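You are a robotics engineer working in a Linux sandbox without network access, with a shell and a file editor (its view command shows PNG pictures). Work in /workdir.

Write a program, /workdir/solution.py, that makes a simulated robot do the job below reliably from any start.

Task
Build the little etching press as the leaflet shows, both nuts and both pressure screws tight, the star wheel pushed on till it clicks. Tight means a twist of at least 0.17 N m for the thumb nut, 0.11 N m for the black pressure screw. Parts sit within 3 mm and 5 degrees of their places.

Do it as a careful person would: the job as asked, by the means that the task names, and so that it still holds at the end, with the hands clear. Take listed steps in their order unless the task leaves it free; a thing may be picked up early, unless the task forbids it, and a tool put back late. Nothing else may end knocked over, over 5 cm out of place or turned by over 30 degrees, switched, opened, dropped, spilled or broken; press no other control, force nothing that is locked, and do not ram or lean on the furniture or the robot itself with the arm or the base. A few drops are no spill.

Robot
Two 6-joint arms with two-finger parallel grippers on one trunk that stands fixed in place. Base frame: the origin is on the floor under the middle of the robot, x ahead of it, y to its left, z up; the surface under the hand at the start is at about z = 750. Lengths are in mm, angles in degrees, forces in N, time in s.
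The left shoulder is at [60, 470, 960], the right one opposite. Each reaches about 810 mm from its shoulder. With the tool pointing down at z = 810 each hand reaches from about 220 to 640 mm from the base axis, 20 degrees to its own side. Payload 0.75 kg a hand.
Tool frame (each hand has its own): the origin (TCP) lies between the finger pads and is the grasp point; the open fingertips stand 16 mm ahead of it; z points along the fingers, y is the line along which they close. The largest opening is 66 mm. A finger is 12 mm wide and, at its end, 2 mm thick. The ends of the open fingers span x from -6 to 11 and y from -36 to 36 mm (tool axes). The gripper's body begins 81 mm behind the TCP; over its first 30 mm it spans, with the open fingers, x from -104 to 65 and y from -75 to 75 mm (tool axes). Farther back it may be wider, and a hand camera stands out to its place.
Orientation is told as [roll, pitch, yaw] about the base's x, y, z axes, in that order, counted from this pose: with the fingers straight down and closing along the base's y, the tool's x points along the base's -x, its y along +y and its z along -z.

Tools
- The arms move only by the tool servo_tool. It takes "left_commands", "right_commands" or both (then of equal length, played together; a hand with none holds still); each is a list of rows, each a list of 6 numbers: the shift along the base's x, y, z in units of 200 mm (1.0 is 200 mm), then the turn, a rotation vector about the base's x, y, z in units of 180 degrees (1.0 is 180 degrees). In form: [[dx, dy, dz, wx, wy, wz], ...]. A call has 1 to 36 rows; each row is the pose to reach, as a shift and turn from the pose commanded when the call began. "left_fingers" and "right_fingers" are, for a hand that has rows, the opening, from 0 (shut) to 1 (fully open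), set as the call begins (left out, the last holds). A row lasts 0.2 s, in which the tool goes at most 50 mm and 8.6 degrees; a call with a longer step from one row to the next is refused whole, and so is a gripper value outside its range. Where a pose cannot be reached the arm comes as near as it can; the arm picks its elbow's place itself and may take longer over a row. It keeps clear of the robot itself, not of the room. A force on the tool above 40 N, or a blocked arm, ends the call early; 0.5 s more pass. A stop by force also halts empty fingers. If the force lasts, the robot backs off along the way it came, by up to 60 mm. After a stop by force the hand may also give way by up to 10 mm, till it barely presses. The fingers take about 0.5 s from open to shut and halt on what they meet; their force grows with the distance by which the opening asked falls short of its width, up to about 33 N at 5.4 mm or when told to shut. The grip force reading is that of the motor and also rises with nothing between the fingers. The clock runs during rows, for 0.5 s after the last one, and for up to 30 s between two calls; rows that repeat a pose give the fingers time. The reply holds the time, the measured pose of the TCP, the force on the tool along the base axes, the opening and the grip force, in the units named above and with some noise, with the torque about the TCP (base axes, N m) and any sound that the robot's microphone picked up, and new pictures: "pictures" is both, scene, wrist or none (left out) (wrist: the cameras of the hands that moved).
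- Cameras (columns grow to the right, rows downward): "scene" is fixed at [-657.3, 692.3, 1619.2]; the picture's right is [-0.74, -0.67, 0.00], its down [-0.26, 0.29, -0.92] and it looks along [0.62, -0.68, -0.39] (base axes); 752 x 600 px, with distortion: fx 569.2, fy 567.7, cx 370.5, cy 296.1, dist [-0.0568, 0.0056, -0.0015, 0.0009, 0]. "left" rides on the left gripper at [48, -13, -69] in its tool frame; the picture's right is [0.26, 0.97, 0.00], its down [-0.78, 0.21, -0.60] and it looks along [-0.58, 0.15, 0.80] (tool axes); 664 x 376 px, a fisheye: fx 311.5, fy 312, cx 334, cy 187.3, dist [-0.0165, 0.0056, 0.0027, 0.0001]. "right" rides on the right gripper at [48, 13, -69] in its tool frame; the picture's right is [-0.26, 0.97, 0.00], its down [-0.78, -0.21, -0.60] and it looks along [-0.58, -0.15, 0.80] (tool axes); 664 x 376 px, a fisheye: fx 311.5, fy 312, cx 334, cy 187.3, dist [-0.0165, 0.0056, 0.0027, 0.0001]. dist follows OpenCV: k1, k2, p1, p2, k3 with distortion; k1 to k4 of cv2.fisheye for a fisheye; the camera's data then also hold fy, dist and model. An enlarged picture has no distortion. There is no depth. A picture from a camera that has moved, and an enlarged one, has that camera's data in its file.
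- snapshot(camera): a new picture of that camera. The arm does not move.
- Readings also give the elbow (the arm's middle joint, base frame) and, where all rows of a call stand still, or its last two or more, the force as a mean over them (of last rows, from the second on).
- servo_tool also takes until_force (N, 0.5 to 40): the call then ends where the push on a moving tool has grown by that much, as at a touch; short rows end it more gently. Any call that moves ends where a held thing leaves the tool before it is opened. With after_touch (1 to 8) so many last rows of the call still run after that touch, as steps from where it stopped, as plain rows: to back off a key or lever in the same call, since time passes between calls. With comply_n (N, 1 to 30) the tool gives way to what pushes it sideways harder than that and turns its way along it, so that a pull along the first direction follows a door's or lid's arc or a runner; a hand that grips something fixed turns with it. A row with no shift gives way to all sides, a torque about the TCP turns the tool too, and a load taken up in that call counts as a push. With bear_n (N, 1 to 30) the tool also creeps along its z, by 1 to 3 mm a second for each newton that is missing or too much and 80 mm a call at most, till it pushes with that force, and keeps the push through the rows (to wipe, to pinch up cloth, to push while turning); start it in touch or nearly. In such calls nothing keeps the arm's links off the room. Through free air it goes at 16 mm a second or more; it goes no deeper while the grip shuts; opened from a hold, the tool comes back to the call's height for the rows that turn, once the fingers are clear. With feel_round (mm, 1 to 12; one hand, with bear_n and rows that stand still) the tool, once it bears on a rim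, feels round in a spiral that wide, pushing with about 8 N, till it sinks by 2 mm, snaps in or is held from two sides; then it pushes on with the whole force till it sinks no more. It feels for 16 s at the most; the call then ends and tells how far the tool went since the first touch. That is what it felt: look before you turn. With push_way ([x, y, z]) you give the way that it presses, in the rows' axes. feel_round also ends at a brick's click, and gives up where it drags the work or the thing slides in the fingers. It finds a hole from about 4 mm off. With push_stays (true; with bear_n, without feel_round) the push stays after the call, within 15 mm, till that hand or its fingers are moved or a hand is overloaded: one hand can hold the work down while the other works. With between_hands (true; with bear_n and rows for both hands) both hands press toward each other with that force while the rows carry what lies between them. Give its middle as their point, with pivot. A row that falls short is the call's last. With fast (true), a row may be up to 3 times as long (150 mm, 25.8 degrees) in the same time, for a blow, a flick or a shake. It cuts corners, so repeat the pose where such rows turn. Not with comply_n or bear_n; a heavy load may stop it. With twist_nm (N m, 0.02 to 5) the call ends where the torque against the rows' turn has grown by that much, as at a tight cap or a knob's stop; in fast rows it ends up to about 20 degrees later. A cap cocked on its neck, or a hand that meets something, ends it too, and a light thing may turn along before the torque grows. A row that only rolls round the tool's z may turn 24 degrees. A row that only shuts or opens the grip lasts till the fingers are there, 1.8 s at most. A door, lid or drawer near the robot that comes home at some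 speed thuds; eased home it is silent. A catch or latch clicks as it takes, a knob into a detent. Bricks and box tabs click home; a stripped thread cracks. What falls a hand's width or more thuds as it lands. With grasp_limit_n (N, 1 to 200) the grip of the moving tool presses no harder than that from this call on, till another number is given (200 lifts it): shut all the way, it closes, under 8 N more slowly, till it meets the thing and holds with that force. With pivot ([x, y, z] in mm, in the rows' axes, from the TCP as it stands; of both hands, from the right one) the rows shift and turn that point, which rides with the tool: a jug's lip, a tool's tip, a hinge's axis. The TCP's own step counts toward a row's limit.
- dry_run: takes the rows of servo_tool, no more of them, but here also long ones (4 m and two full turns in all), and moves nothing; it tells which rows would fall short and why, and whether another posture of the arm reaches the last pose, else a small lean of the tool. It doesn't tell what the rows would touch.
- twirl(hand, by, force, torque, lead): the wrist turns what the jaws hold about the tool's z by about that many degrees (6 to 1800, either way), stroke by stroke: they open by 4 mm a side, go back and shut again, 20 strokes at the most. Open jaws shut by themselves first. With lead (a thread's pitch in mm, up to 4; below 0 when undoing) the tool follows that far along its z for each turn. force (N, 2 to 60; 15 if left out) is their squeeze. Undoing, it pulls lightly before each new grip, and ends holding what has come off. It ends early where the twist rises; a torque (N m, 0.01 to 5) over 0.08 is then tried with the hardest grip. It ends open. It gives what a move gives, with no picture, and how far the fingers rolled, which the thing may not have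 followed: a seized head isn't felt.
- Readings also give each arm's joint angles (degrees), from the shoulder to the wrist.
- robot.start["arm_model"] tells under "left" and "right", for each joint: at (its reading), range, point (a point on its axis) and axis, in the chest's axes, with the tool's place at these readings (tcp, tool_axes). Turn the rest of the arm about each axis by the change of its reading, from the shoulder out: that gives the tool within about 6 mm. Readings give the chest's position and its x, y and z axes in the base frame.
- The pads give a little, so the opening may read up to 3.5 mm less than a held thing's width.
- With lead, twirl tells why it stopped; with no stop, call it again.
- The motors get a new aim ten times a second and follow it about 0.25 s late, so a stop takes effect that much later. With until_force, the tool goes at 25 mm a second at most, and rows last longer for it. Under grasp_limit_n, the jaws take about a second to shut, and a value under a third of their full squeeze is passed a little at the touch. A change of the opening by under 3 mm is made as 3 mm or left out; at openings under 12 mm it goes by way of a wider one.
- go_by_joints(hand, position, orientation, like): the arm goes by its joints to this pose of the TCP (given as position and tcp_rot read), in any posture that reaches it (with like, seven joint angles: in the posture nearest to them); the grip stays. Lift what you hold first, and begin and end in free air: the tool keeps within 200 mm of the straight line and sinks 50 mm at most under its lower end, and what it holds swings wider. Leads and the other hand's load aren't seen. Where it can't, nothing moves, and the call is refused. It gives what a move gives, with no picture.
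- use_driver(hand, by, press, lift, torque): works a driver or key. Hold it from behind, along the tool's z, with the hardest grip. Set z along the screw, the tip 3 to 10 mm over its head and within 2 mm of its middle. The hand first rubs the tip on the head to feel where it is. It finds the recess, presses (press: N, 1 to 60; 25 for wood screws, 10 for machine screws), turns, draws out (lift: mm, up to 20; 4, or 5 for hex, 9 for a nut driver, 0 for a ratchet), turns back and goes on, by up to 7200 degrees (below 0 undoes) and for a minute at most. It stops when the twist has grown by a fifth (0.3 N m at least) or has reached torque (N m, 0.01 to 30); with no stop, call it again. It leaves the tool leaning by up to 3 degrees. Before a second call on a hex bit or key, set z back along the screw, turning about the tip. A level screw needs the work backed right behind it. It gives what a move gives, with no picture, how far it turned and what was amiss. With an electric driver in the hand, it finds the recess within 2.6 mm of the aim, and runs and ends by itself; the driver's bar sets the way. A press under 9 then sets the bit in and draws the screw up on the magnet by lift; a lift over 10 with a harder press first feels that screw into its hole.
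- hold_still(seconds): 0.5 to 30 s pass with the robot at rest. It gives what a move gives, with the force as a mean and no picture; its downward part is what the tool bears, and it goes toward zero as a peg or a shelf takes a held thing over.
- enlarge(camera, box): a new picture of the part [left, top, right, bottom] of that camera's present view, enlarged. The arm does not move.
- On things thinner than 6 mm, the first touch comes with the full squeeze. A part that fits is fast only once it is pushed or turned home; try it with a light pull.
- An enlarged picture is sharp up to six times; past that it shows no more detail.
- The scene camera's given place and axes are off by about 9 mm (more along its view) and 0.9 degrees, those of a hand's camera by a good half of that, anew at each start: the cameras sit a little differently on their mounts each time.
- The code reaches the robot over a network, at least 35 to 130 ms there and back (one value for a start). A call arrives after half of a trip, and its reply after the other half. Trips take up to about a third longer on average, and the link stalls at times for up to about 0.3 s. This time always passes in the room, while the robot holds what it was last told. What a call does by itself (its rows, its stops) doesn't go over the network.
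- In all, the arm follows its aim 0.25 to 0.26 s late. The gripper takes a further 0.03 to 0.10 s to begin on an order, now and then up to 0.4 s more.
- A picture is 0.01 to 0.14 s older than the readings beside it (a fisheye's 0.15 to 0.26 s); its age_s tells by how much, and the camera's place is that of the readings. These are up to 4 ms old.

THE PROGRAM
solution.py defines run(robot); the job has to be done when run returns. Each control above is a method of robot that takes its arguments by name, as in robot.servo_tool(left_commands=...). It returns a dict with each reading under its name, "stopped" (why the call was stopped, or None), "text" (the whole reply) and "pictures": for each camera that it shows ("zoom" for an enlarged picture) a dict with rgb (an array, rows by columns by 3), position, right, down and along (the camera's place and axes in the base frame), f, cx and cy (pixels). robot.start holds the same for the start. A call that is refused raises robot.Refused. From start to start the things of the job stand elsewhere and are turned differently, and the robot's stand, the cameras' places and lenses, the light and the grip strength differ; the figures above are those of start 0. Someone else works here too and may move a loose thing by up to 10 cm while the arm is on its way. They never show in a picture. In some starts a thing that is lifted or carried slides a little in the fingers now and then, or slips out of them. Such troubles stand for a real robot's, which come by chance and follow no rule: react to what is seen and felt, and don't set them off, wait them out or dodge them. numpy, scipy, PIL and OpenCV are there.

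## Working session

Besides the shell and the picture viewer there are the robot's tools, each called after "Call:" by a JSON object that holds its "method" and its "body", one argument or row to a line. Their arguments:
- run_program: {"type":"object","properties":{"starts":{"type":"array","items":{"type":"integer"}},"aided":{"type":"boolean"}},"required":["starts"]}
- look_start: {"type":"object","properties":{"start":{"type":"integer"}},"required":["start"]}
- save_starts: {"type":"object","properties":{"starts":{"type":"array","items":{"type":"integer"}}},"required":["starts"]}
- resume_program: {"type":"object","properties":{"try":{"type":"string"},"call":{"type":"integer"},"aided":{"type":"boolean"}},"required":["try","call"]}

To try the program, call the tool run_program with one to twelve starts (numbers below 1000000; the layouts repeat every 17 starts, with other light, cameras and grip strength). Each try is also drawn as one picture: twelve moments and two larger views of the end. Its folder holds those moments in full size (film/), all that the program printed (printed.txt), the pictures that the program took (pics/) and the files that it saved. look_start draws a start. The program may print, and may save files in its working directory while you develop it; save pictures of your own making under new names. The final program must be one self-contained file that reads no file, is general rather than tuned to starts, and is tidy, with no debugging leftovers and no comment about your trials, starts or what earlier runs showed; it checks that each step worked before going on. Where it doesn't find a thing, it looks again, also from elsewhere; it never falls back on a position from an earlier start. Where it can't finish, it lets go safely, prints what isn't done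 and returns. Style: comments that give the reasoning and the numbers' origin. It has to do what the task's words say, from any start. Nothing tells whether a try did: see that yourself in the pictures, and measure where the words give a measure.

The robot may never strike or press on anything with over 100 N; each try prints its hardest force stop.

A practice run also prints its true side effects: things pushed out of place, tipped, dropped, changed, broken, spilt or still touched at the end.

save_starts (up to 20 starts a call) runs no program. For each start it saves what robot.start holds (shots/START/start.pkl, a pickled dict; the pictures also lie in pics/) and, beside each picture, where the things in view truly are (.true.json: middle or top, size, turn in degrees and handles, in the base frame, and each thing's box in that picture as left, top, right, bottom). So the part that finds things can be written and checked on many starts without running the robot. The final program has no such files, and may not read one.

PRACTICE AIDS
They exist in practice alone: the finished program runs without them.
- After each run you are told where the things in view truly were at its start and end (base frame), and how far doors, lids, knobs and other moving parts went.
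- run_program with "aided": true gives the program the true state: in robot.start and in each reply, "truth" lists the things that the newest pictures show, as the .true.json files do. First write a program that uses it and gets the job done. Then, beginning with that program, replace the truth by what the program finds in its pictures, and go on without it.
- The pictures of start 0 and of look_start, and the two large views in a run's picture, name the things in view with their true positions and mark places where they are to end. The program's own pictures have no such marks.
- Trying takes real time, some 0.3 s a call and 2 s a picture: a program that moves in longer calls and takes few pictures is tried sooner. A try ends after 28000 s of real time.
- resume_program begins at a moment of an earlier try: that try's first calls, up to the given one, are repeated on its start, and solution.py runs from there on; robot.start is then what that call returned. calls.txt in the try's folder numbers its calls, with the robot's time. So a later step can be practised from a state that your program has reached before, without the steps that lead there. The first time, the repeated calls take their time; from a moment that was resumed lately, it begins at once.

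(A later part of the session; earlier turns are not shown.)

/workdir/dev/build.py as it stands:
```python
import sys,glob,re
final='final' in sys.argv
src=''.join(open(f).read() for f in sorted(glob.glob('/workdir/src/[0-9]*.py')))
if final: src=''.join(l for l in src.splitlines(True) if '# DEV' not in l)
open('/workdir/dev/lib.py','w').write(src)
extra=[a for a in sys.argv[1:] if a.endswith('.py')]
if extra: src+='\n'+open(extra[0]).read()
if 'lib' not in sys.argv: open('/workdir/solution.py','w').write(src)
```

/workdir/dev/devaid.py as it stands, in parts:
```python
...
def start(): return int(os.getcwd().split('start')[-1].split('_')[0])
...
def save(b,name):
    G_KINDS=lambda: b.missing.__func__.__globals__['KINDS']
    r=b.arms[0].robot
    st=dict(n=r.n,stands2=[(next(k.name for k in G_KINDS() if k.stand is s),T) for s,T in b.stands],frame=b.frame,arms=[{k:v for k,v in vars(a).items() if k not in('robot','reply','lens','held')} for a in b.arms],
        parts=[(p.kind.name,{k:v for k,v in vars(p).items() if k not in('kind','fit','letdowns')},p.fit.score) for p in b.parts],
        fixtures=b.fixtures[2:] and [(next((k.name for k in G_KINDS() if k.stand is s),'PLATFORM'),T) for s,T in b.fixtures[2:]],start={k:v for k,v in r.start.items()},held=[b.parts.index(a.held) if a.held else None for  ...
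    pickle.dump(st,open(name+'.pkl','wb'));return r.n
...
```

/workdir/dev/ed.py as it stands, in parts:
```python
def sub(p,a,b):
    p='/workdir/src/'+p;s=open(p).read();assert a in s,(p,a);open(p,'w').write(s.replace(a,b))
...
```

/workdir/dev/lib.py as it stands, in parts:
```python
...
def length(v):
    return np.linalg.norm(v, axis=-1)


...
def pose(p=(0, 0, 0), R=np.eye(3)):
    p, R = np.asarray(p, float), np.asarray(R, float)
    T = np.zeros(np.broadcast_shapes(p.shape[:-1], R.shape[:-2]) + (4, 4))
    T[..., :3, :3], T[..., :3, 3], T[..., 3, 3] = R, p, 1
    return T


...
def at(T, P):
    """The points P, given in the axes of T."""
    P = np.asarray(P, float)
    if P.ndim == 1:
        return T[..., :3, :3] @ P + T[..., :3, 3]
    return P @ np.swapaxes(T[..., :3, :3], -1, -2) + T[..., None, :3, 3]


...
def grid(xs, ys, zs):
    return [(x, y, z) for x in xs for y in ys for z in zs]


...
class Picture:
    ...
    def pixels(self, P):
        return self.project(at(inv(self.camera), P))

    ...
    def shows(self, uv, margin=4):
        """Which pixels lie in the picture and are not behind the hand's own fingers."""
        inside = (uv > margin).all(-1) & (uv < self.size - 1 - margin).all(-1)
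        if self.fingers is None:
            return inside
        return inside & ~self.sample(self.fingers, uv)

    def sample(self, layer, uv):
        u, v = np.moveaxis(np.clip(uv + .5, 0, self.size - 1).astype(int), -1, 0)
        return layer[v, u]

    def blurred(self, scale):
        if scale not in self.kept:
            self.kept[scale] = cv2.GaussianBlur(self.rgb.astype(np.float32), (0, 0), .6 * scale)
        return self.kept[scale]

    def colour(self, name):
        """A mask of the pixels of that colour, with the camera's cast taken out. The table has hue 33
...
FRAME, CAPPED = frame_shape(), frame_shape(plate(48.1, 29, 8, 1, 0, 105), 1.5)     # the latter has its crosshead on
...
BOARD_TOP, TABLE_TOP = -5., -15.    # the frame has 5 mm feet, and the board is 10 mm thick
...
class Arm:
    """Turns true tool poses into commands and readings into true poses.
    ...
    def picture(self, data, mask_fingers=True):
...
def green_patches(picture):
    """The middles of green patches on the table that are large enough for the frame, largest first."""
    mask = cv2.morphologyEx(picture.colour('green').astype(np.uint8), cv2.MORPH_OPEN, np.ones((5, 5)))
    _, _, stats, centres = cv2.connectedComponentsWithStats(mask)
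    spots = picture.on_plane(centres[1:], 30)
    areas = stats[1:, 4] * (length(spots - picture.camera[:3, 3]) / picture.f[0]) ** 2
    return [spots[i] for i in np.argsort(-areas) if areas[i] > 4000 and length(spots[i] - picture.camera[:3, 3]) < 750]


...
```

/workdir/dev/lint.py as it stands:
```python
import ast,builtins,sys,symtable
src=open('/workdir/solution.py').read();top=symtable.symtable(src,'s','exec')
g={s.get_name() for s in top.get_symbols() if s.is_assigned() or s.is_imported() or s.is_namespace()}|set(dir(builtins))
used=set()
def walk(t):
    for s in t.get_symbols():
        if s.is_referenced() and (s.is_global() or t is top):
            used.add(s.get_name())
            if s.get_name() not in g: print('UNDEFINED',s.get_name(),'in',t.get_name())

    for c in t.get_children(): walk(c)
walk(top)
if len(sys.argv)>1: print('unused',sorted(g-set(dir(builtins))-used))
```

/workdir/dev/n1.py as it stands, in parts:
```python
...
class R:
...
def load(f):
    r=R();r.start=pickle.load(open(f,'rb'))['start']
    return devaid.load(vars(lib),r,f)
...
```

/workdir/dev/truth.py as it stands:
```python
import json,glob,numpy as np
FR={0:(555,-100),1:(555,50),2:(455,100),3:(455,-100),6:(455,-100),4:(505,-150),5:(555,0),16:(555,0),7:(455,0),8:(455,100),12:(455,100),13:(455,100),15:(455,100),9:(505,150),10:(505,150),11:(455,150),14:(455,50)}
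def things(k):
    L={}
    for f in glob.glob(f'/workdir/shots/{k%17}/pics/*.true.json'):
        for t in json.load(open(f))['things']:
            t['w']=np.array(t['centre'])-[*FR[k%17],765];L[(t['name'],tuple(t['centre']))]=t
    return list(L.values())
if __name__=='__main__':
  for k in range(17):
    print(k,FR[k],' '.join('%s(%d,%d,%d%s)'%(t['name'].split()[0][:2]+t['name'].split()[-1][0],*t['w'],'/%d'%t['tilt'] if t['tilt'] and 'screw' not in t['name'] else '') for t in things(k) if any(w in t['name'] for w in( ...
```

View /workdir/runs/070_start288/film.png

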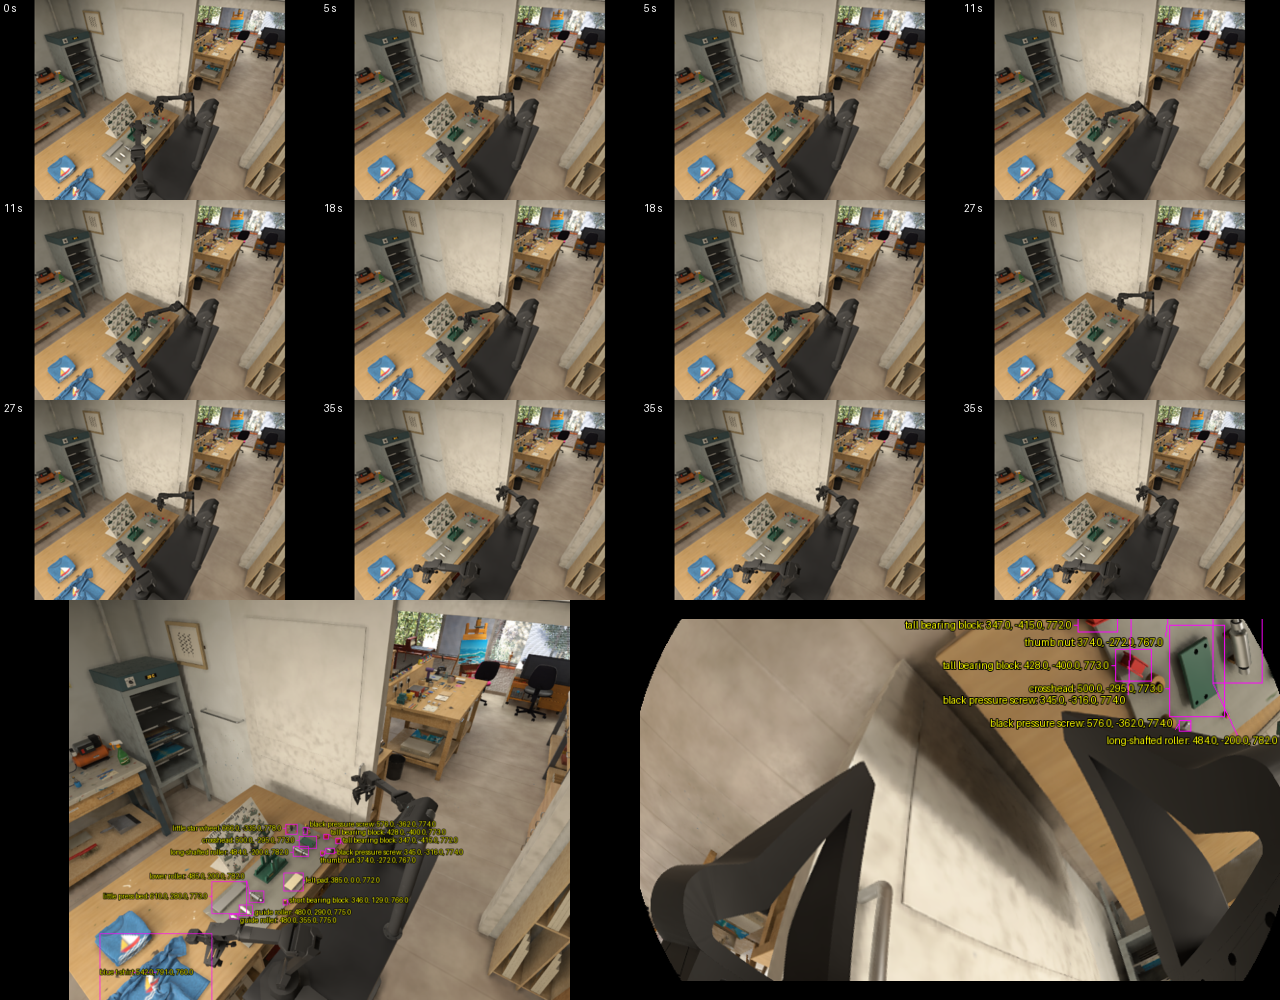

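```bash
cd /workdir; cat src/20_pictures.py | sed -n 1,110p; grep -n "cast" src/*.py; sed -n 1,104p src/60_search.py
```

```text
# ---------------------------------------------------------------------------------------------
# Pictures, and fitting a model's edges to them.
# ---------------------------------------------------------------------------------------------
class Picture:
    """A hand camera's picture. Whoever takes it adds q (the joints) and camera (its pose)."""

    def __init__(self, data):
        self.rgb = np.asarray(data['rgb'])
        self.size = np.array(self.rgb.shape[1::-1])
        self.f = np.array([data['f'], data.get('fy', data['f'])])
        self.centre = np.array([data['cx'], data['cy']]) - .5       # pixel middles lie at halves
        self.bend = np.r_[data['dist'][3::-1], 1] if data.get('model') == 'fisheye' else None
        U, _, Vt = np.linalg.svd(np.c_[data['right'], data['down'], data['along']])
        self.told = pose(data['position'], U @ Vt)
        self.q = self.camera = self.fingers = None
        self.cast, self.kept = np.ones(3), {}

    def project(self, P):
        """Pixels of points given in the camera's axes."""
        if self.bend is None:
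            return self.centre + self.f * P[..., :2] / np.maximum(P[..., 2:], 1e-3)
        r = np.maximum(length(P[..., :2]), 1e-9)
        a = np.minimum(np.arctan2(r, P[..., 2]), 1.5)
        return self.centre + self.f * P[..., :2] * (a * np.polyval(self.bend, a * a) / r)[..., None]

    def rays(self, uv):
        m = (np.asarray(uv, float) - self.centre) / self.f
        if self.bend is None:
            return unit(np.concatenate([m, np.ones_like(m[..., :1])], -1))
        a = d = np.maximum(length(m), 1e-9)[..., None]
        for _ in range(6):
            a = d / np.polyval(self.bend, a * a)
        return np.concatenate([m / d * np.sin(a), np.cos(a)], -1)

    def pixels(self, P):
        return self.project(at(inv(self.camera), P))

    def on_plane(self, uv, z):
        """Where the pixels' rays meet the level z."""
        eye, rays = self.camera[:3, 3], self.rays(uv) @ self.camera[:3, :3].T
        return eye + rays * ((z - eye[2]) / np.minimum(rays[..., 2], -.05))[..., None]

    def shows(self, uv, margin=4):
        """Which pixels lie in the picture and are not behind the hand's own fingers."""
        inside = (uv > margin).all(-1) & (uv < self.size - 1 - margin).all(-1)
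        if self.fingers is None:
            return inside
        return inside & ~self.sample(self.fingers, uv)

    def sample(self, layer, uv):
        u, v = np.moveaxis(np.clip(uv + .5, 0, self.size - 1).astype(int), -1, 0)
        return layer[v, u]

    def blurred(self, scale):
        if scale not in self.kept:
            self.kept[scale] = cv2.GaussianBlur(self.rgb.astype(np.float32), (0, 0), .6 * scale)
        return self.kept[scale]

    def colour(self, name):
        """A mask of the pixels of that colour, with the camera's cast taken out. The table has hue 33
        at saturation 0.4, the bushes 30 at 0.45, brass 41 to 45 at 0.65."""
        if name not in self.kept:
            hue, saturation, value = cv2.split(cv2.cvtColor(self.blurred(1) / np.float32(255 * self.cast),
                                                            cv2.COLOR_RGB2HSV))
            bright = np.percentile(value[::4, ::4], 80)
            lit = value > .12 * bright
            mask = {'green': lambda: (abs(hue - 150) < 40) & (saturation > .2) & lit,
                    'red': lambda: (abs(hue - 182) > 164) & (saturation > .45) & lit,
                    'brass': lambda: (abs(hue - 49) < 13) & (saturation > .5) & lit,
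                    'wood': lambda: (abs(hue - 28) < 9) & (saturation > .33) & lit,
                    'black': lambda: (value < .45 * bright) & ((saturation < .3) | ~lit),
                    'pale': lambda: saturation < .3}[name]()
            self.kept[name] = mask if self.fingers is None else mask & ~self.fingers
        return self.kept[name]

    def edge_maps(self, scale):
        """For eight directions, how clear an edge of that direction lies within a pixel; the picture
        is shrunk by scale. Edges across the direction count against it, so that clutter scores low."""
        if ('edges', scale) not in self.kept:
            small = cv2.resize(self.rgb, None, fx=1 / scale, fy=1 / scale, interpolation=cv2.INTER_AREA)
            small = cv2.GaussianBlur(small.astype(np.float32), (0, 0), .6)
            gx, gy = (cv2.Sobel(small, -1, *order, scale=1 / 8) for order in ((1, 0), (0, 1)))
            xx, yy, xy = (gx * gx).sum(2), (gy * gy).sum(2), (gx * gy).sum(2)
            contrast = (xx + yy) / (small.mean(2) + 25) ** 2
            strength = contrast / (contrast + .05 ** 2)
            twice = np.arctan2(2 * xy, xx - yy)
            if self.fingers is not None:
                strength *= cv2.resize(self.fingers.astype(np.uint8), small.shape[1::-1]) == 0
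            maps = np.array([cv2.dilate(strength * np.maximum(np.cos(twice - k * np.pi / 4), 0) ** 3,
                                        np.ones((3, 3))) for k in range(8)])
            self.kept['edges', scale] = (maps - .3 * np.roll(maps, 4, 0)).astype(np.float16)
        return self.kept['edges', scale]

    def edges_across(self, uv, normal, reach):
        """Where the picture has edges along each normal within reach pixels, and how clear (0 to 1)."""
        scale = max(1, int(reach / 8))
        n = int(np.ceil(reach / scale)) + 3
        d, along = np.arange(-n, n + 1) * scale, normal[:, ::-1] * [1, -1]
        profile = 0
        for t in (-3, -1.5, 0, 1.5, 3):
            m = (uv[:, None] + t * scale ** .5 * along[:, None] + d[:, None] * normal[:, None]).astype(np.float32)
            profile += cv2.remap(self.blurred(scale), m[..., 0], m[..., 1], cv2.INTER_LINEAR,
                                 borderMode=cv2.BORDER_REPLICATE) / 5
        slope = length(gaussian_filter1d(profile, .8, axis=1, order=1))
        a, b, c = slope[:, 2:-4], slope[:, 3:-3], slope[:, 4:-2]
        peak = (b > a) & (b >= c)
        where = d[3:-3] + scale * np.where(peak, .5 * (a - c) / np.minimum(a - 2 * b + c, -1e-9), 0)
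        contrast = (b / (profile[:, 3:-3].mean(2) + 25)) ** 2
src/10_geometry.py:29:    T = np.zeros(np.broadcast_shapes(p.shape[:-1], R.shape[:-2]) + (4, 4))
src/20_pictures.py:18:        self.cast, self.kept = np.ones(3), {}
src/20_pictures.py:62:        """A mask of the pixels of that colour, with the camera's cast taken out. The table has hue 33
src/20_pictures.py:65:            hue, saturation, value = cv2.split(cv2.cvtColor(self.blurred(1) / np.float32(255 * self.cast),
src/40_arm.py:109:        self.opening, self.held, self.load, self.cast = OPEN, None, 0., np.ones(3)
src/40_arm.py:168:        picture.camera, picture.cast = self.camera(picture.q), self.cast
src/55_bearings.py:61:    grey = np.array(grid(range(-130, 101, 15), range(-170, 171, 15), [BOARD_TOP]))     # the board tells the cast
src/55_bearings.py:62:    tried, casts = [arm.q], []
src/55_bearings.py:80:                casts += list(picture.sample(picture.blurred(2), uv[picture.shows(uv)]) + 1)
src/55_bearings.py:84:    arm.cast = np.median(casts / np.mean(casts, 1, keepdims=True), 0)
src/70_plan.py:19:        self.out = np.outer(np.broadcast_to(entry, len(self.poses)) + 14, way)
src/70_plan.py:20:        self.costs = np.broadcast_to(costs, len(self.poses))


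# ---------------------------------------------------------------------------------------------
# Finding the loose parts and keeping track of them.
# ---------------------------------------------------------------------------------------------
class Part:
    def __init__(self, kind, T, fit=None):
        self.kind, self.T, self.fit = kind, T, fit
        self.grip = self.width = None       # while it is held: its pose in the tool's axes, its width there
        self.letdowns = []                  # (arm, tool pose in its axes) of grips that did not get it seated
        self.untouched, self.seated, self.clicked = True, False, False
        self.entry = 12.                    # how far it has to be lifted to be free
        self.level = None                   # the height of the bed or felt, once it is seen to lie in the press

    def middle(self):
        return at(self.T, self.kind.shape.middle)

    def covers(self, P, grow=3):
        return self.kind.shape.holds(at(inv(self.T), np.atleast_2d(P)), grow)

    def meets(self, other):
        inner = at(other.T, .8 * other.kind.shape.corners + .2 * other.kind.shape.middle)
        return self.covers(inner, 0).mean() > .1 or self.covers(other.middle(), 0)[0]


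def convincing(kind, fit, picture):
    """Whether the fit is the part. Glare can hide its colour, so a very clear outline does without."""
    uv = picture.pixels(at(fit.T, kind.tinted))
    uv = uv[picture.shows(uv)]
    tinted = len(uv) and picture.sample(picture.colour(kind.colour), uv).mean() > .5
    return fit.score > (kind.sure if tinted else max(kind.sure, .72)) and fit.weakest > .28


def afloat(kind, T):
    """A part nearer to the camera has the outline of a bigger one, as the felt of the bed; but it would
    have to hang in the air. A sight's height is good to about 7 mm."""
    return at(T, kind.shape.corners)[:, 2].min() > BOARD_TOP + kind.raised + 9


def in_view(shape, T, picture, blockers=()):
    """The share of the shape's edges that the picture shows."""
    P = at(T, shape.sketch(at(inv(T), picture.camera[:3, 3]))[0])
    seen = picture.shows(picture.pixels(P))
    for other, place in blockers:
        seen &= ~other.hides(at(inv(place), P), at(inv(place), picture.camera[:3, 3]))
    return seen.mean()


def on_table(P):
    """Where a part could lie: the table ends 35 mm before the board, and the leaflet stands behind it."""
    x, y = P[..., 0], abs(P[..., 1])
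    return (x > BOARD[0] - 35) & (x < np.where(y > 215, 320, 143)) & (y < REACH - 40)


def guesses(kind, spot, picture, within, tumbled=False):
    """The likeliest poses of such a part near the spot, with their scores, best first. One that has
    tumbled may be propped up on anything."""
    flat = kind.lying(7.5 if kind.shape.radius > 40 and not tumbled else 15)
    around = np.array(grid([-1, 1], [-1, 1], [0]))
    levels = ground(spot + around * min(kind.shape.radius + 4, 45))
    poses = [pose(z * Z) @ flat for z in {*levels, *(levels + kind.raised * (levels == BOARD_TOP))}]
    if np.ptp(levels) and not kind.raised:      # it may lean on the board's edge, one end on the table
        slopes = np.c_[[2.5, 4.5, 6.5]] / kind.shape.radius * 1.4
        leaning = turn(np.cross(levels @ around, Z), np.degrees(np.arctan(slopes)))
        poses += list(pose((TABLE_TOP + 5) * Z) @ leaning @ flat)
    for heading in range(0, 360, 45) if tumbled else ():
        tilted = np.vstack(turn(at(turn(Z, heading), X), np.c_[[13, 27]]) @ flat)
        lift = ground(spot) - at(tilted, kind.shape.corners)[..., 2].min(1)
        poses.append(pose(np.outer(lift, Z) - at(tilted, kind.shape.middle) * [1, 1, 0]) @ tilted)
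    return slide(kind.shape, pose(spot * [1, 1, 0]) @ np.vstack(poses), picture, within)


def fit_lying(kind, T, picture, span, blockers=(), thorough=False, tumbled=False):
    """Fits a part that lies on something. Near the board's edge it may be well tilted."""
    at_edge = np.ptp(ground(at(T, kind.shape.corners * 1.2))) > 0 and not kind.raised
    rise, tilt = (6, 10) if tumbled else (3, 8) if at_edge else (1, 4) if kind is SCREW else (1, 1)
    doubt = [10, 10, rise, tilt, tilt, 10]
    fit = Fit(kind.shape, T, picture, doubt, span, blockers)
    return polish(kind.shape, fit, picture, doubt, blockers, T) if thorough and fit.score > .4 else fit


def big_roller(fit, picture, blockers):
    """Which big roller a fit of the lower one shows. The two differ only in 21 mm of shaft, so that is
    looked for at each end: it scores over 0.45 where it is, else about 0.05. None if an end is hidden."""
    ends = [Fit(UPPER.shape, fit.T @ R, picture, [.5] * 6, 1, blockers) for R in (SAME, UPSIDE_DOWN)]
    longer = max(ends, key=lambda end: end.beyond(-Z, 49, 30))
    if longer.beyond(-Z, 49, 30) > .3:
        return Part(UPPER, longer.T, longer)
    return Part(LOWER, fit.T, fit) if all((end.points[:, 2] < -49).sum() > 30 for end in ends) else None


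def seeds(picture, kinds, tumbled):
    """Spots worth a closer look, each with the kinds that could lie there."""
    eye, found = picture.camera[:3, 3], []
    for colour in {kind.colour for kind in kinds} - {'pale'} | ({'black'} if STAR in kinds else set()):
        mask = cv2.morphologyEx(picture.colour(colour).astype(np.uint8), cv2.MORPH_CLOSE, np.ones((3, 3)))
        _, _, stats, centres = cv2.connectedComponentsWithStats(cv2.morphologyEx(mask, cv2.MORPH_OPEN, np.ones((4, 4))))
        spots = picture.on_plane(centres[1:], 5)
        for spot, area in zip(spots, stats[1:, 4] * (length(spots - eye) / picture.f[0]) ** 2):
            rivals = [k for k in KINDS if ('black' if k is STAR else k.colour) == colour      # the star by its hub
                      and 60 < area < 3 * k.shape.radius ** 2 + 300 and (k is not BUSH or ground(spot) == BOARD_TOP)]
            if set(rivals) & set(kinds) and on_table(spot) and length(spot - eye) < 450:
                if any(k in tumbled or guesses(k, spot, picture, 16 + k.shape.radius / 4)[0][0] > .3 for k in rivals):
                    found.append((spot, rivals))
```

```bash
cd /workdir; python -c "
from PIL import Image
import glob
fs=sorted(glob.glob('runs/070_start288/pics/0[012]*_right.png'))[1:]
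ims=[Image.open(f).convert('RGB') for f in fs]
W,H=ims[0].size
m=Image.new('RGB',(2*W,3*H))
for i,im in enumerate(ims[:6]): m.paste(im,((i%2)*W,(i//2)*H))
m.save('/tmp/m288.png')"
```

```text
(no output)
```

View /tmp/m288.png

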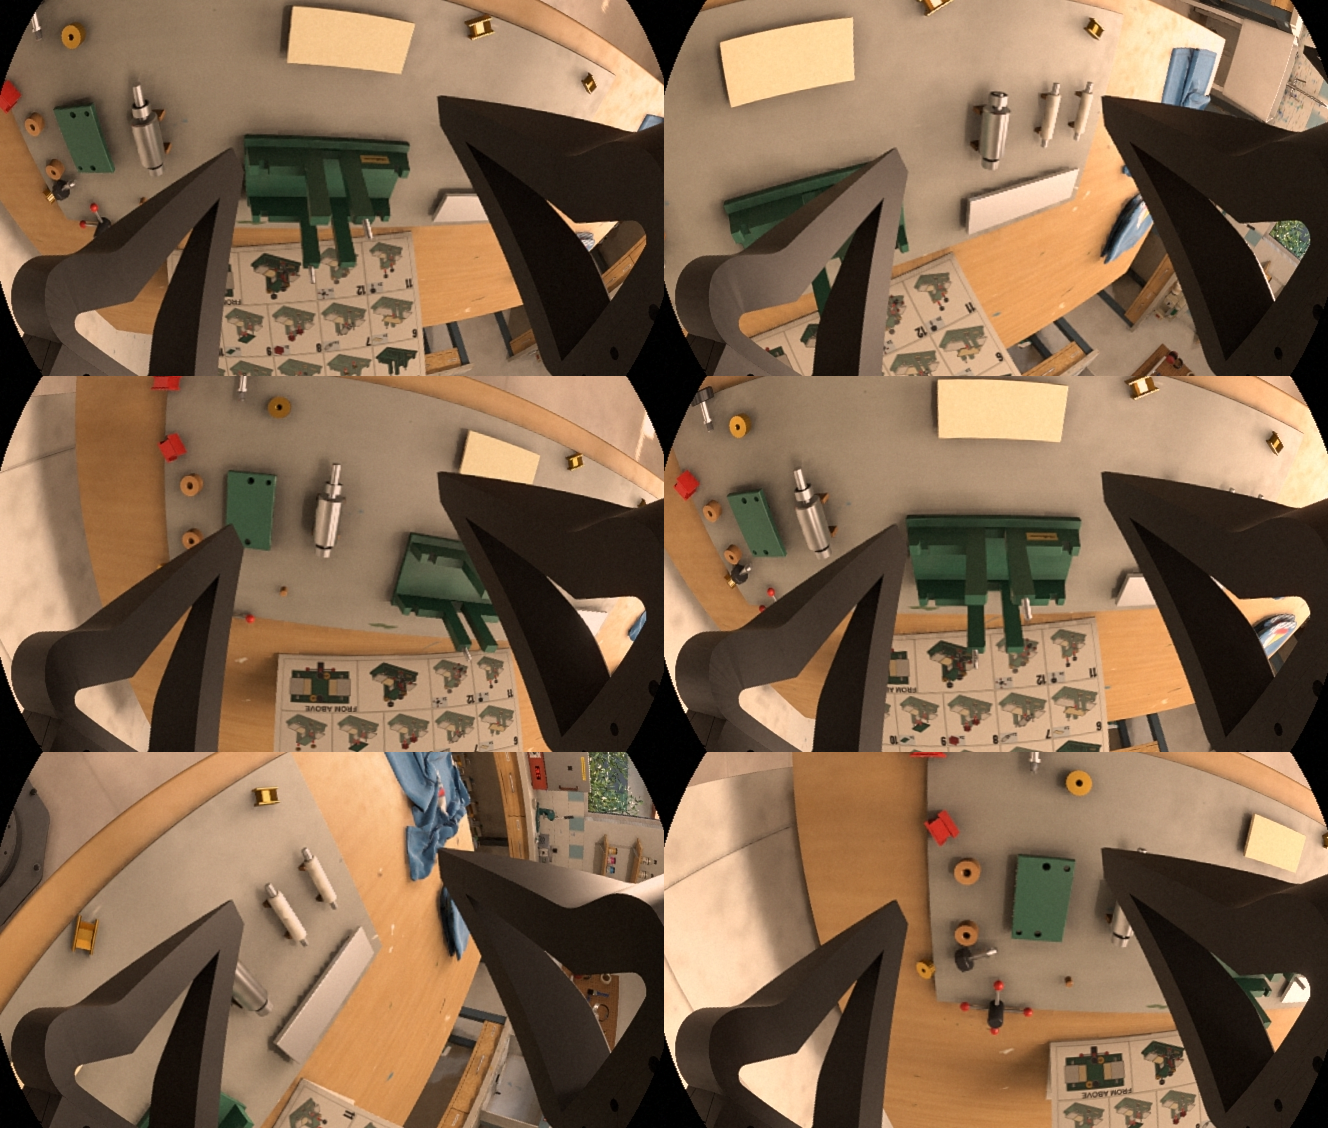

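```bash
cd /workdir; python -c "
import cv2,numpy as np
from PIL import Image
a=np.array(Image.open('runs/070_start288/pics/008_right.png').convert('RGB')).astype(np.float32)
b=cv2.GaussianBlur(a,(0,0),.6)
h=cv2.cvtColor(b/255,cv2.COLOR_RGB2HSV)
for name,(x,y) in dict(base=(290,140),cheek=(280,155),plate=(280,180),post=(317,185),cross=(85,140),board=(220,80),table=(450,260)).items():
    print(name,b[y-2:y+3,x-2:x+3].mean((0,1)).round(),h[y-2:y+3,x-2:x+3].mean((0,1)).round(2))
m=(abs(h[...,0]-150)<40)&(h[...,1]>.2)
print(m[135:265,245:410].mean())
"; ls shots | wc -l; ls shots | tr '\n' ' '; sed -n 95,200p src/40_arm.py
```

```text
base [37. 48. 32.] [100.92   0.33   0.19]
cheek [26. 35. 22.] [99.93  0.37  0.14]
plate [50. 71. 49.] [117.62   0.31   0.28]
post [40. 46. 30.] [84.25  0.34  0.18]
cross [65. 80. 56.] [96.87  0.3   0.31]
board [153. 126. 100.] [29.45  0.35  0.6 ]
table [213. 147.  88.] [28.33  0.59  0.84]
0.19268065268065268
17
0 1 10 11 12 13 14 15 16 2 3 4 5 6 7 8 9 
    def __init__(self, robot, name):
        self.robot, self.name, self.heard = robot, name, ''
        start = robot.start
        self.shoulder = pose(np.add(start['arm_model'][name]['point'][1], np.round(start['chest position'])))
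        self.read(start)
        self.lens = Picture(start['pictures'][name])
        self.told_mount = inv(self.told) @ self.lens.told
        self.skin = hand_skin(self.told_mount[:3, 3])
        self.told_foot = pose((-500, 0, -760)) @ self.shoulder      # a guess until the frame is found
        self.sights = []
        self.errors, self.doubt = np.zeros(18), np.diag(ARM_DOUBT ** 2)
        self.aim, self.anchored = self.told, False      # the commanded pose, and whether it is sure
        self.bias, self.side = np.zeros(6), np.zeros(6)
        self.opening, self.held, self.load, self.cast = OPEN, None, 0., np.ones(3)

    def read(self, reply):
        self.reply = reply
        rot = Rotation.from_euler('xyz', reply[self.name + '_tcp_rot'], degrees=True).as_matrix()
        self.told = pose(reply[self.name + '_position'], rot) @ DOWN
        self.q = inverse(inv(self.shoulder) @ self.told)
        self.width = reply[self.name + '_grip_width']
        self.heard += str(reply.get('heard') or '')

    def has_clicked(self):
        return 'snap' in self.heard or 'click' in self.heard

    def ask(self, control, **arguments):
        try:
            return getattr(self.robot, control)(**arguments)
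        except self.robot.Refused as refusal:
            raise Trouble(f'the {self.name} arm refused: {refusal}')

    def call(self, control, **arguments):
        self.read(self.ask(control, **arguments))

    # ----- true poses
    def tool(self, q=None, errors=None):
        e = self.errors if errors is None else errors
        return self.told_foot @ step(e[..., :6]) @ forward((self.q if q is None else q) + e[..., 6:12])

    def mount(self, errors=None):
        return self.told_mount @ step((self.errors if errors is None else errors)[..., 12:])

    def camera(self, q=None, errors=None):
        return self.tool(q, errors) @ self.mount(errors)

    def joints(self, T):
        q = inverse(inv(self.told_foot @ step(self.errors[:6])) @ T)
        return np.where(q[..., 2:3] > 1, q - self.errors[6:12], 0)      # 0 is never reachable

    def camera_slopes(self, q):
        """How the frame's pose in the camera's axes changes with each error, for a stack of postures."""
        nudged = self.camera(q[:, None], self.errors + .01 * np.eye(18))
        return np.swapaxes(as_step(nudged @ inv(self.camera(q))[:, None]), 1, 2) / .01

    def calibrate(self, picture, fit):
        """Takes one more sight of the frame into the estimate of the arm's errors."""
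        floor = np.diag(np.square([.1, .1, .1, .03, .03, .03]))        # the readings' rounding
        self.sights.append((picture.q, inv(fit.T) @ picture.camera, np.linalg.inv(np.linalg.inv(fit.weight) + floor)))
        q, cameras, weights = map(np.array, zip(*self.sights))
        prior = np.diag(ARM_DOUBT ** -2.)
        for round_ in range(8):
            miss, J = as_step(cameras @ inv(self.camera(q))), self.camera_slopes(q)
            odd = np.einsum('ni,nij,nj->n', miss, weights, miss) * (round_ > 2)
            W = weights / (1 + odd / 30)[:, None, None]                # a false sight counts little
            self.doubt = np.linalg.inv(prior + np.einsum('nia,nij,njb->ab', J, W, J))
            self.errors = self.errors + self.doubt @ (np.einsum('nia,nij,nj->a', J, W, miss) - prior @ self.errors)

    # ----- pictures
    def picture(self, data, mask_fingers=True):
        picture = Picture(data)
        picture.q = inverse(inv(self.shoulder) @ picture.told @ inv(self.told_mount))
        picture.camera, picture.cast = self.camera(picture.q), self.cast
        if mask_fingers:
            mask = np.zeros(picture.rgb.shape[:2], np.uint8)
            for piece in finger_pieces(self.width):
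                P = at(inv(self.mount()), skin([piece], 8))
                uv = picture.project(P[P[:, 2] > 5])
                cv2.fillConvexPoly(mask, cv2.convexHull(np.clip(uv, -9000, 9000).astype(np.int32)), 1)
            rim = 2 * int(picture.f[0] / 110) + 1       # about 0.7 mm more at the fingertips
            picture.fingers = cv2.dilate(mask, np.ones((rim, rim))) > 0
        return picture

    def snapshot(self):
        return self.picture(self.ask('snapshot', camera=self.name)['pictures'][self.name])

    def zoom(self, middle, radius, mask_fingers=True):
        """An enlarged picture of the ball round that point."""
        P = at(inv(self.camera()), middle)
        half = np.clip(self.lens.f[0] * radius / length(P), 32, self.lens.size[1] / 2 - 1)
        uv = np.clip(self.lens.project(P), half, self.lens.size - half)
        reply = self.ask('enlarge', camera=self.name, box=[int(v) for v in (*(uv - half), *(uv + half))])
        return self.picture(reply['pictures']['zoom'], mask_fingers)

    def look(self, shape, T):
        """The sharpest picture that holds all of the shape."""
        middle = at(T, shape.middle)
        if shape.radius + 8 > .5 * length(middle - self.camera()[:3, 3]):
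            return self.snapshot()
        return self.zoom(middle, shape.radius + 14)

    # ----- moving
    def yielding(self, q, push):
        """Degrees by which the joints give way when the finger pads push with that force."""
        return give(q, [(5, TOOL + 10, push @ (self.told_foot @ step(self.errors[:6]))[:3, :3])])
```

```bash
cd /workdir/dev; cat ../runs/070_start288/pics/008_right.json | head -c 900; echo; cat > g1.py <<'E'
from n1 import *
import glob,json,os
from PIL import Image
from truth import FR
import cv2
r=R();r.start=pickle.load(open('/workdir/shots/0/start.pkl','rb'))
arms={n:Arm(r,n) for n in('left','right')}
seen={}
for d in sorted(glob.glob('/workdir/runs/0[4-7]*_start*')):
    s=int(d.split('start')[1].split('_')[0]) if d.split('start')[1].split('_')[0].isdigit() else None
    if s is None: continue
    fs=sorted(glob.glob(d+'/pics/*_right.json'))[1:2]+sorted(glob.glob(d+'/pics/*_left.json'))[1:2]
    for f in fs:
        j=json.load(open(f))
        if j.get('model')=='fisheye' and int(os.path.basename(f).split('_')[0])<70: seen[s,f.split('_')[-1][:-5]]=f
print(len(seen))
pickle.dump(seen,open('/tmp/seen.pkl','wb'))
def pic(f,name,gain=(1,1,1)):
    j=json.load(open(f));j['rgb']=np.clip(np.array(Image.open(f[:-5]+'.png').convert('RGB'))*np.array(gain),0,255).astype(np.uint8)
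    return arms[name].picture(j)
if __name__=='__main__':
  rows=[]
  for (s,name),f in seen.items():
    p=pic(f,name)
    c=p.blurred(2)[p.fingers]+1
    c=c[c.mean(1)>12]
    cast=np.median(c/c.mean(1,keepdims=True),0)
    grey=np.array(grid(range(-130,101,15),range(-170,171,15),[BOARD_TOP]))+[FR[s%17][0]-500,FR[s%17][1],0]
    uv=p.pixels(grey);b=p.sample(p.blurred(2),uv[p.shows(uv)])+1
    if len(b)<30: continue
    board=np.median(b/b.mean(1,keepdims=True),0)
    rows.append([s,*cast,*board])
  rows=np.array(rows);np.set_printoptions(precision=3)
  print('finger',rows[:,1:4].min(0),rows[:,1:4].max(0));print('board',rows[:,4:].min(0),rows[:,4:].max(0))
  q=rows[:,1:4]/rows[:,4:];print('ratio',q.mean(0),q.std(0),q.min(0),q.max(0))
  print(rows[np.argsort(rows[:,6]/rows[:,4])][[0,1,2,3,4,5,6,7,-4,-3,-2,-1]])
E
PYTHONPATH=.:$PYTHONPATH python g1.py
```

```text
{"position": [297.3, -59.0, 1039.1], "right": [-0.1317, 0.9826, 0.1309], "down": [0.6773, -0.0072, 0.7357], "along": [0.7238, 0.1855, -0.6646], "f": 311.5, "cx": 334.0, "cy": 187.3, "fy": 312.0, "dist": [-0.0165, 0.0056, 0.0027, 0.0001], "model": "fisheye", "age_s": 0.174}
273
finger [0.959 0.977 0.721] [1.298 1.038 1.024]
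board [0.947 0.997 0.8  ] [1.199 1.055 1.034]
ratio [1.04  0.988 0.963] [0.012 0.004 0.016] [1.011 0.965 0.901] [1.082 1.    0.999]
[[288.      1.298   0.981   0.721   1.199   1.002   0.8  ]
 [101.      1.188   0.982   0.834   1.134   1.001   0.867]
 [140.      1.161   1.013   0.827   1.119   1.026   0.855]
 [216.      1.163   1.028   0.806   1.109   1.041   0.854]
 [140.      1.171   1.01    0.815   1.115   1.023   0.861]
 [243.      1.16    1.001   0.84    1.109   1.02    0.873]
 [129.      1.16    0.994   0.845   1.114   1.013   0.877]
 [205.      1.171   1.007   0.823   1.108   1.021   0.872]
 [215.      0.995   1.004   0.999   0.98    1.022   1.007]
 [262.      0.988   1.012   0.998   0.972   1.026   1.005]
 [277.      0.986   1.016   0.997   0.967   1.029   1.007]
 [ 65.      0.959   1.016   1.024   0.947   1.027   1.034]]
```

```bash
cd /workdir/dev; cat > /tmp/e.py <<'E'
from ed import *
sub('55_bearings.py','''    """The middles of green patches on the table that are large enough for the frame, largest first."""
''','''    """The middles of green patches on the table that are large enough for the frame, largest first. The
    camera's cast can turn the green to olive; until the board is found, the dark grey fingers tell it."""
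    fingers = np.median(picture.rgb[picture.fingers], 0) + 1
    picture.cast = fingers / fingers.mean()
''')
E
cp lib.py lib_old.py; PYTHONPATH=. python /tmp/e.py; python build.py lib; cat > g2.py <<'E'
from g1 import *
import lib_old
def inview(p,T):
    uv=p.pixels(at(T,FRAME.corners));return p.shows(uv).mean()
G={'as is':(1,1,1),'warm':(1.2,1,.8),'cool':(.78,1,1.25),'green':(.92,1.1,.92),'purple':(1.06,.9,1.06),'dark':(.45,.45,.45),'bright':(1.7,1.7,1.7)}
out={g:[0,0,0] for g in G};bad=[];hues=[]
for (s,name),f in seen.items():
    T=pose((FR[s%17][0]-500,FR[s%17][1],0))
    if inview(pic(f,name),T)<.8: continue
    for g,gain in G.items():
        ok=[]
        for fn in (lib_old.green_patches,green_patches):
            p=pic(f,name,gain);ps=fn(p);ok.append(bool(ps) and length((ps[0]-T[:3,3])[:2])<110)
        out[g][0]+=1;out[g][1]+=ok[0];out[g][2]+=ok[1]
        if not ok[1]: bad.append((s,name,g))
        if g=='as is':
            h=cv2.cvtColor(p.blurred(1)/np.float32(255*p.cast),cv2.COLOR_RGB2HSV);m=p.colour('green')
            hues.append([s,*np.percentile(h[...,0][m],[10,50,90]),np.median(h[...,1][m])])
print(out);print(bad[:40]);hues=np.array(hues);np.set_printoptions(precision=2);print(hues.min(0),hues.max(0));print(hues[hues[:,0]==288])
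E
time PYTHONPATH=.:$PYTHONPATH python g2.py
```

```text
273
{'as is': [130, np.int64(129), np.int64(130)], 'warm': [130, np.int64(17), np.int64(130)], 'cool': [130, np.int64(123), np.int64(130)], 'green': [130, np.int64(125), np.int64(130)], 'purple': [130, np.int64(109), np.int64(130)], 'dark': [130, np.int64(129), np.int64(130)], 'bright': [130, np.int64(129), np.int64(130)]}
[]
[  0.   145.49 155.34 162.46   0.34] [294.   168.41 176.75 183.7    0.44]
[[288.   154.12 165.82 175.3    0.4 ]]
real	1m13.110s
user	1m4.215s
sys	0m8.042s
```

```bash
cd /workdir/dev; python build.py final; python lint.py u; cd ..; awk 'length>120' solution.py | wc -l; grep -n -E "DEV|note\(|keep\(|truth|devaid|open\(|pickle" solution.py; python -c "import solution; print('ok')"; rm -rf src_071; cp -r src src_071; diff solution.py runs/070_start288/solution.py
```

```text
unused ['run']
0
ok
1153,1156c1153
<     """The middles of green patches on the table that are large enough for the frame, largest first. The
<     camera's cast can turn the green to olive; until the board is found, the dark grey fingers tell it."""
<     fingers = np.median(picture.rgb[picture.fingers], 0) + 1
<     picture.cast = fingers / fingers.mean()
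---
>     """The middles of green patches on the table that are large enough for the frame, largest first."""
```

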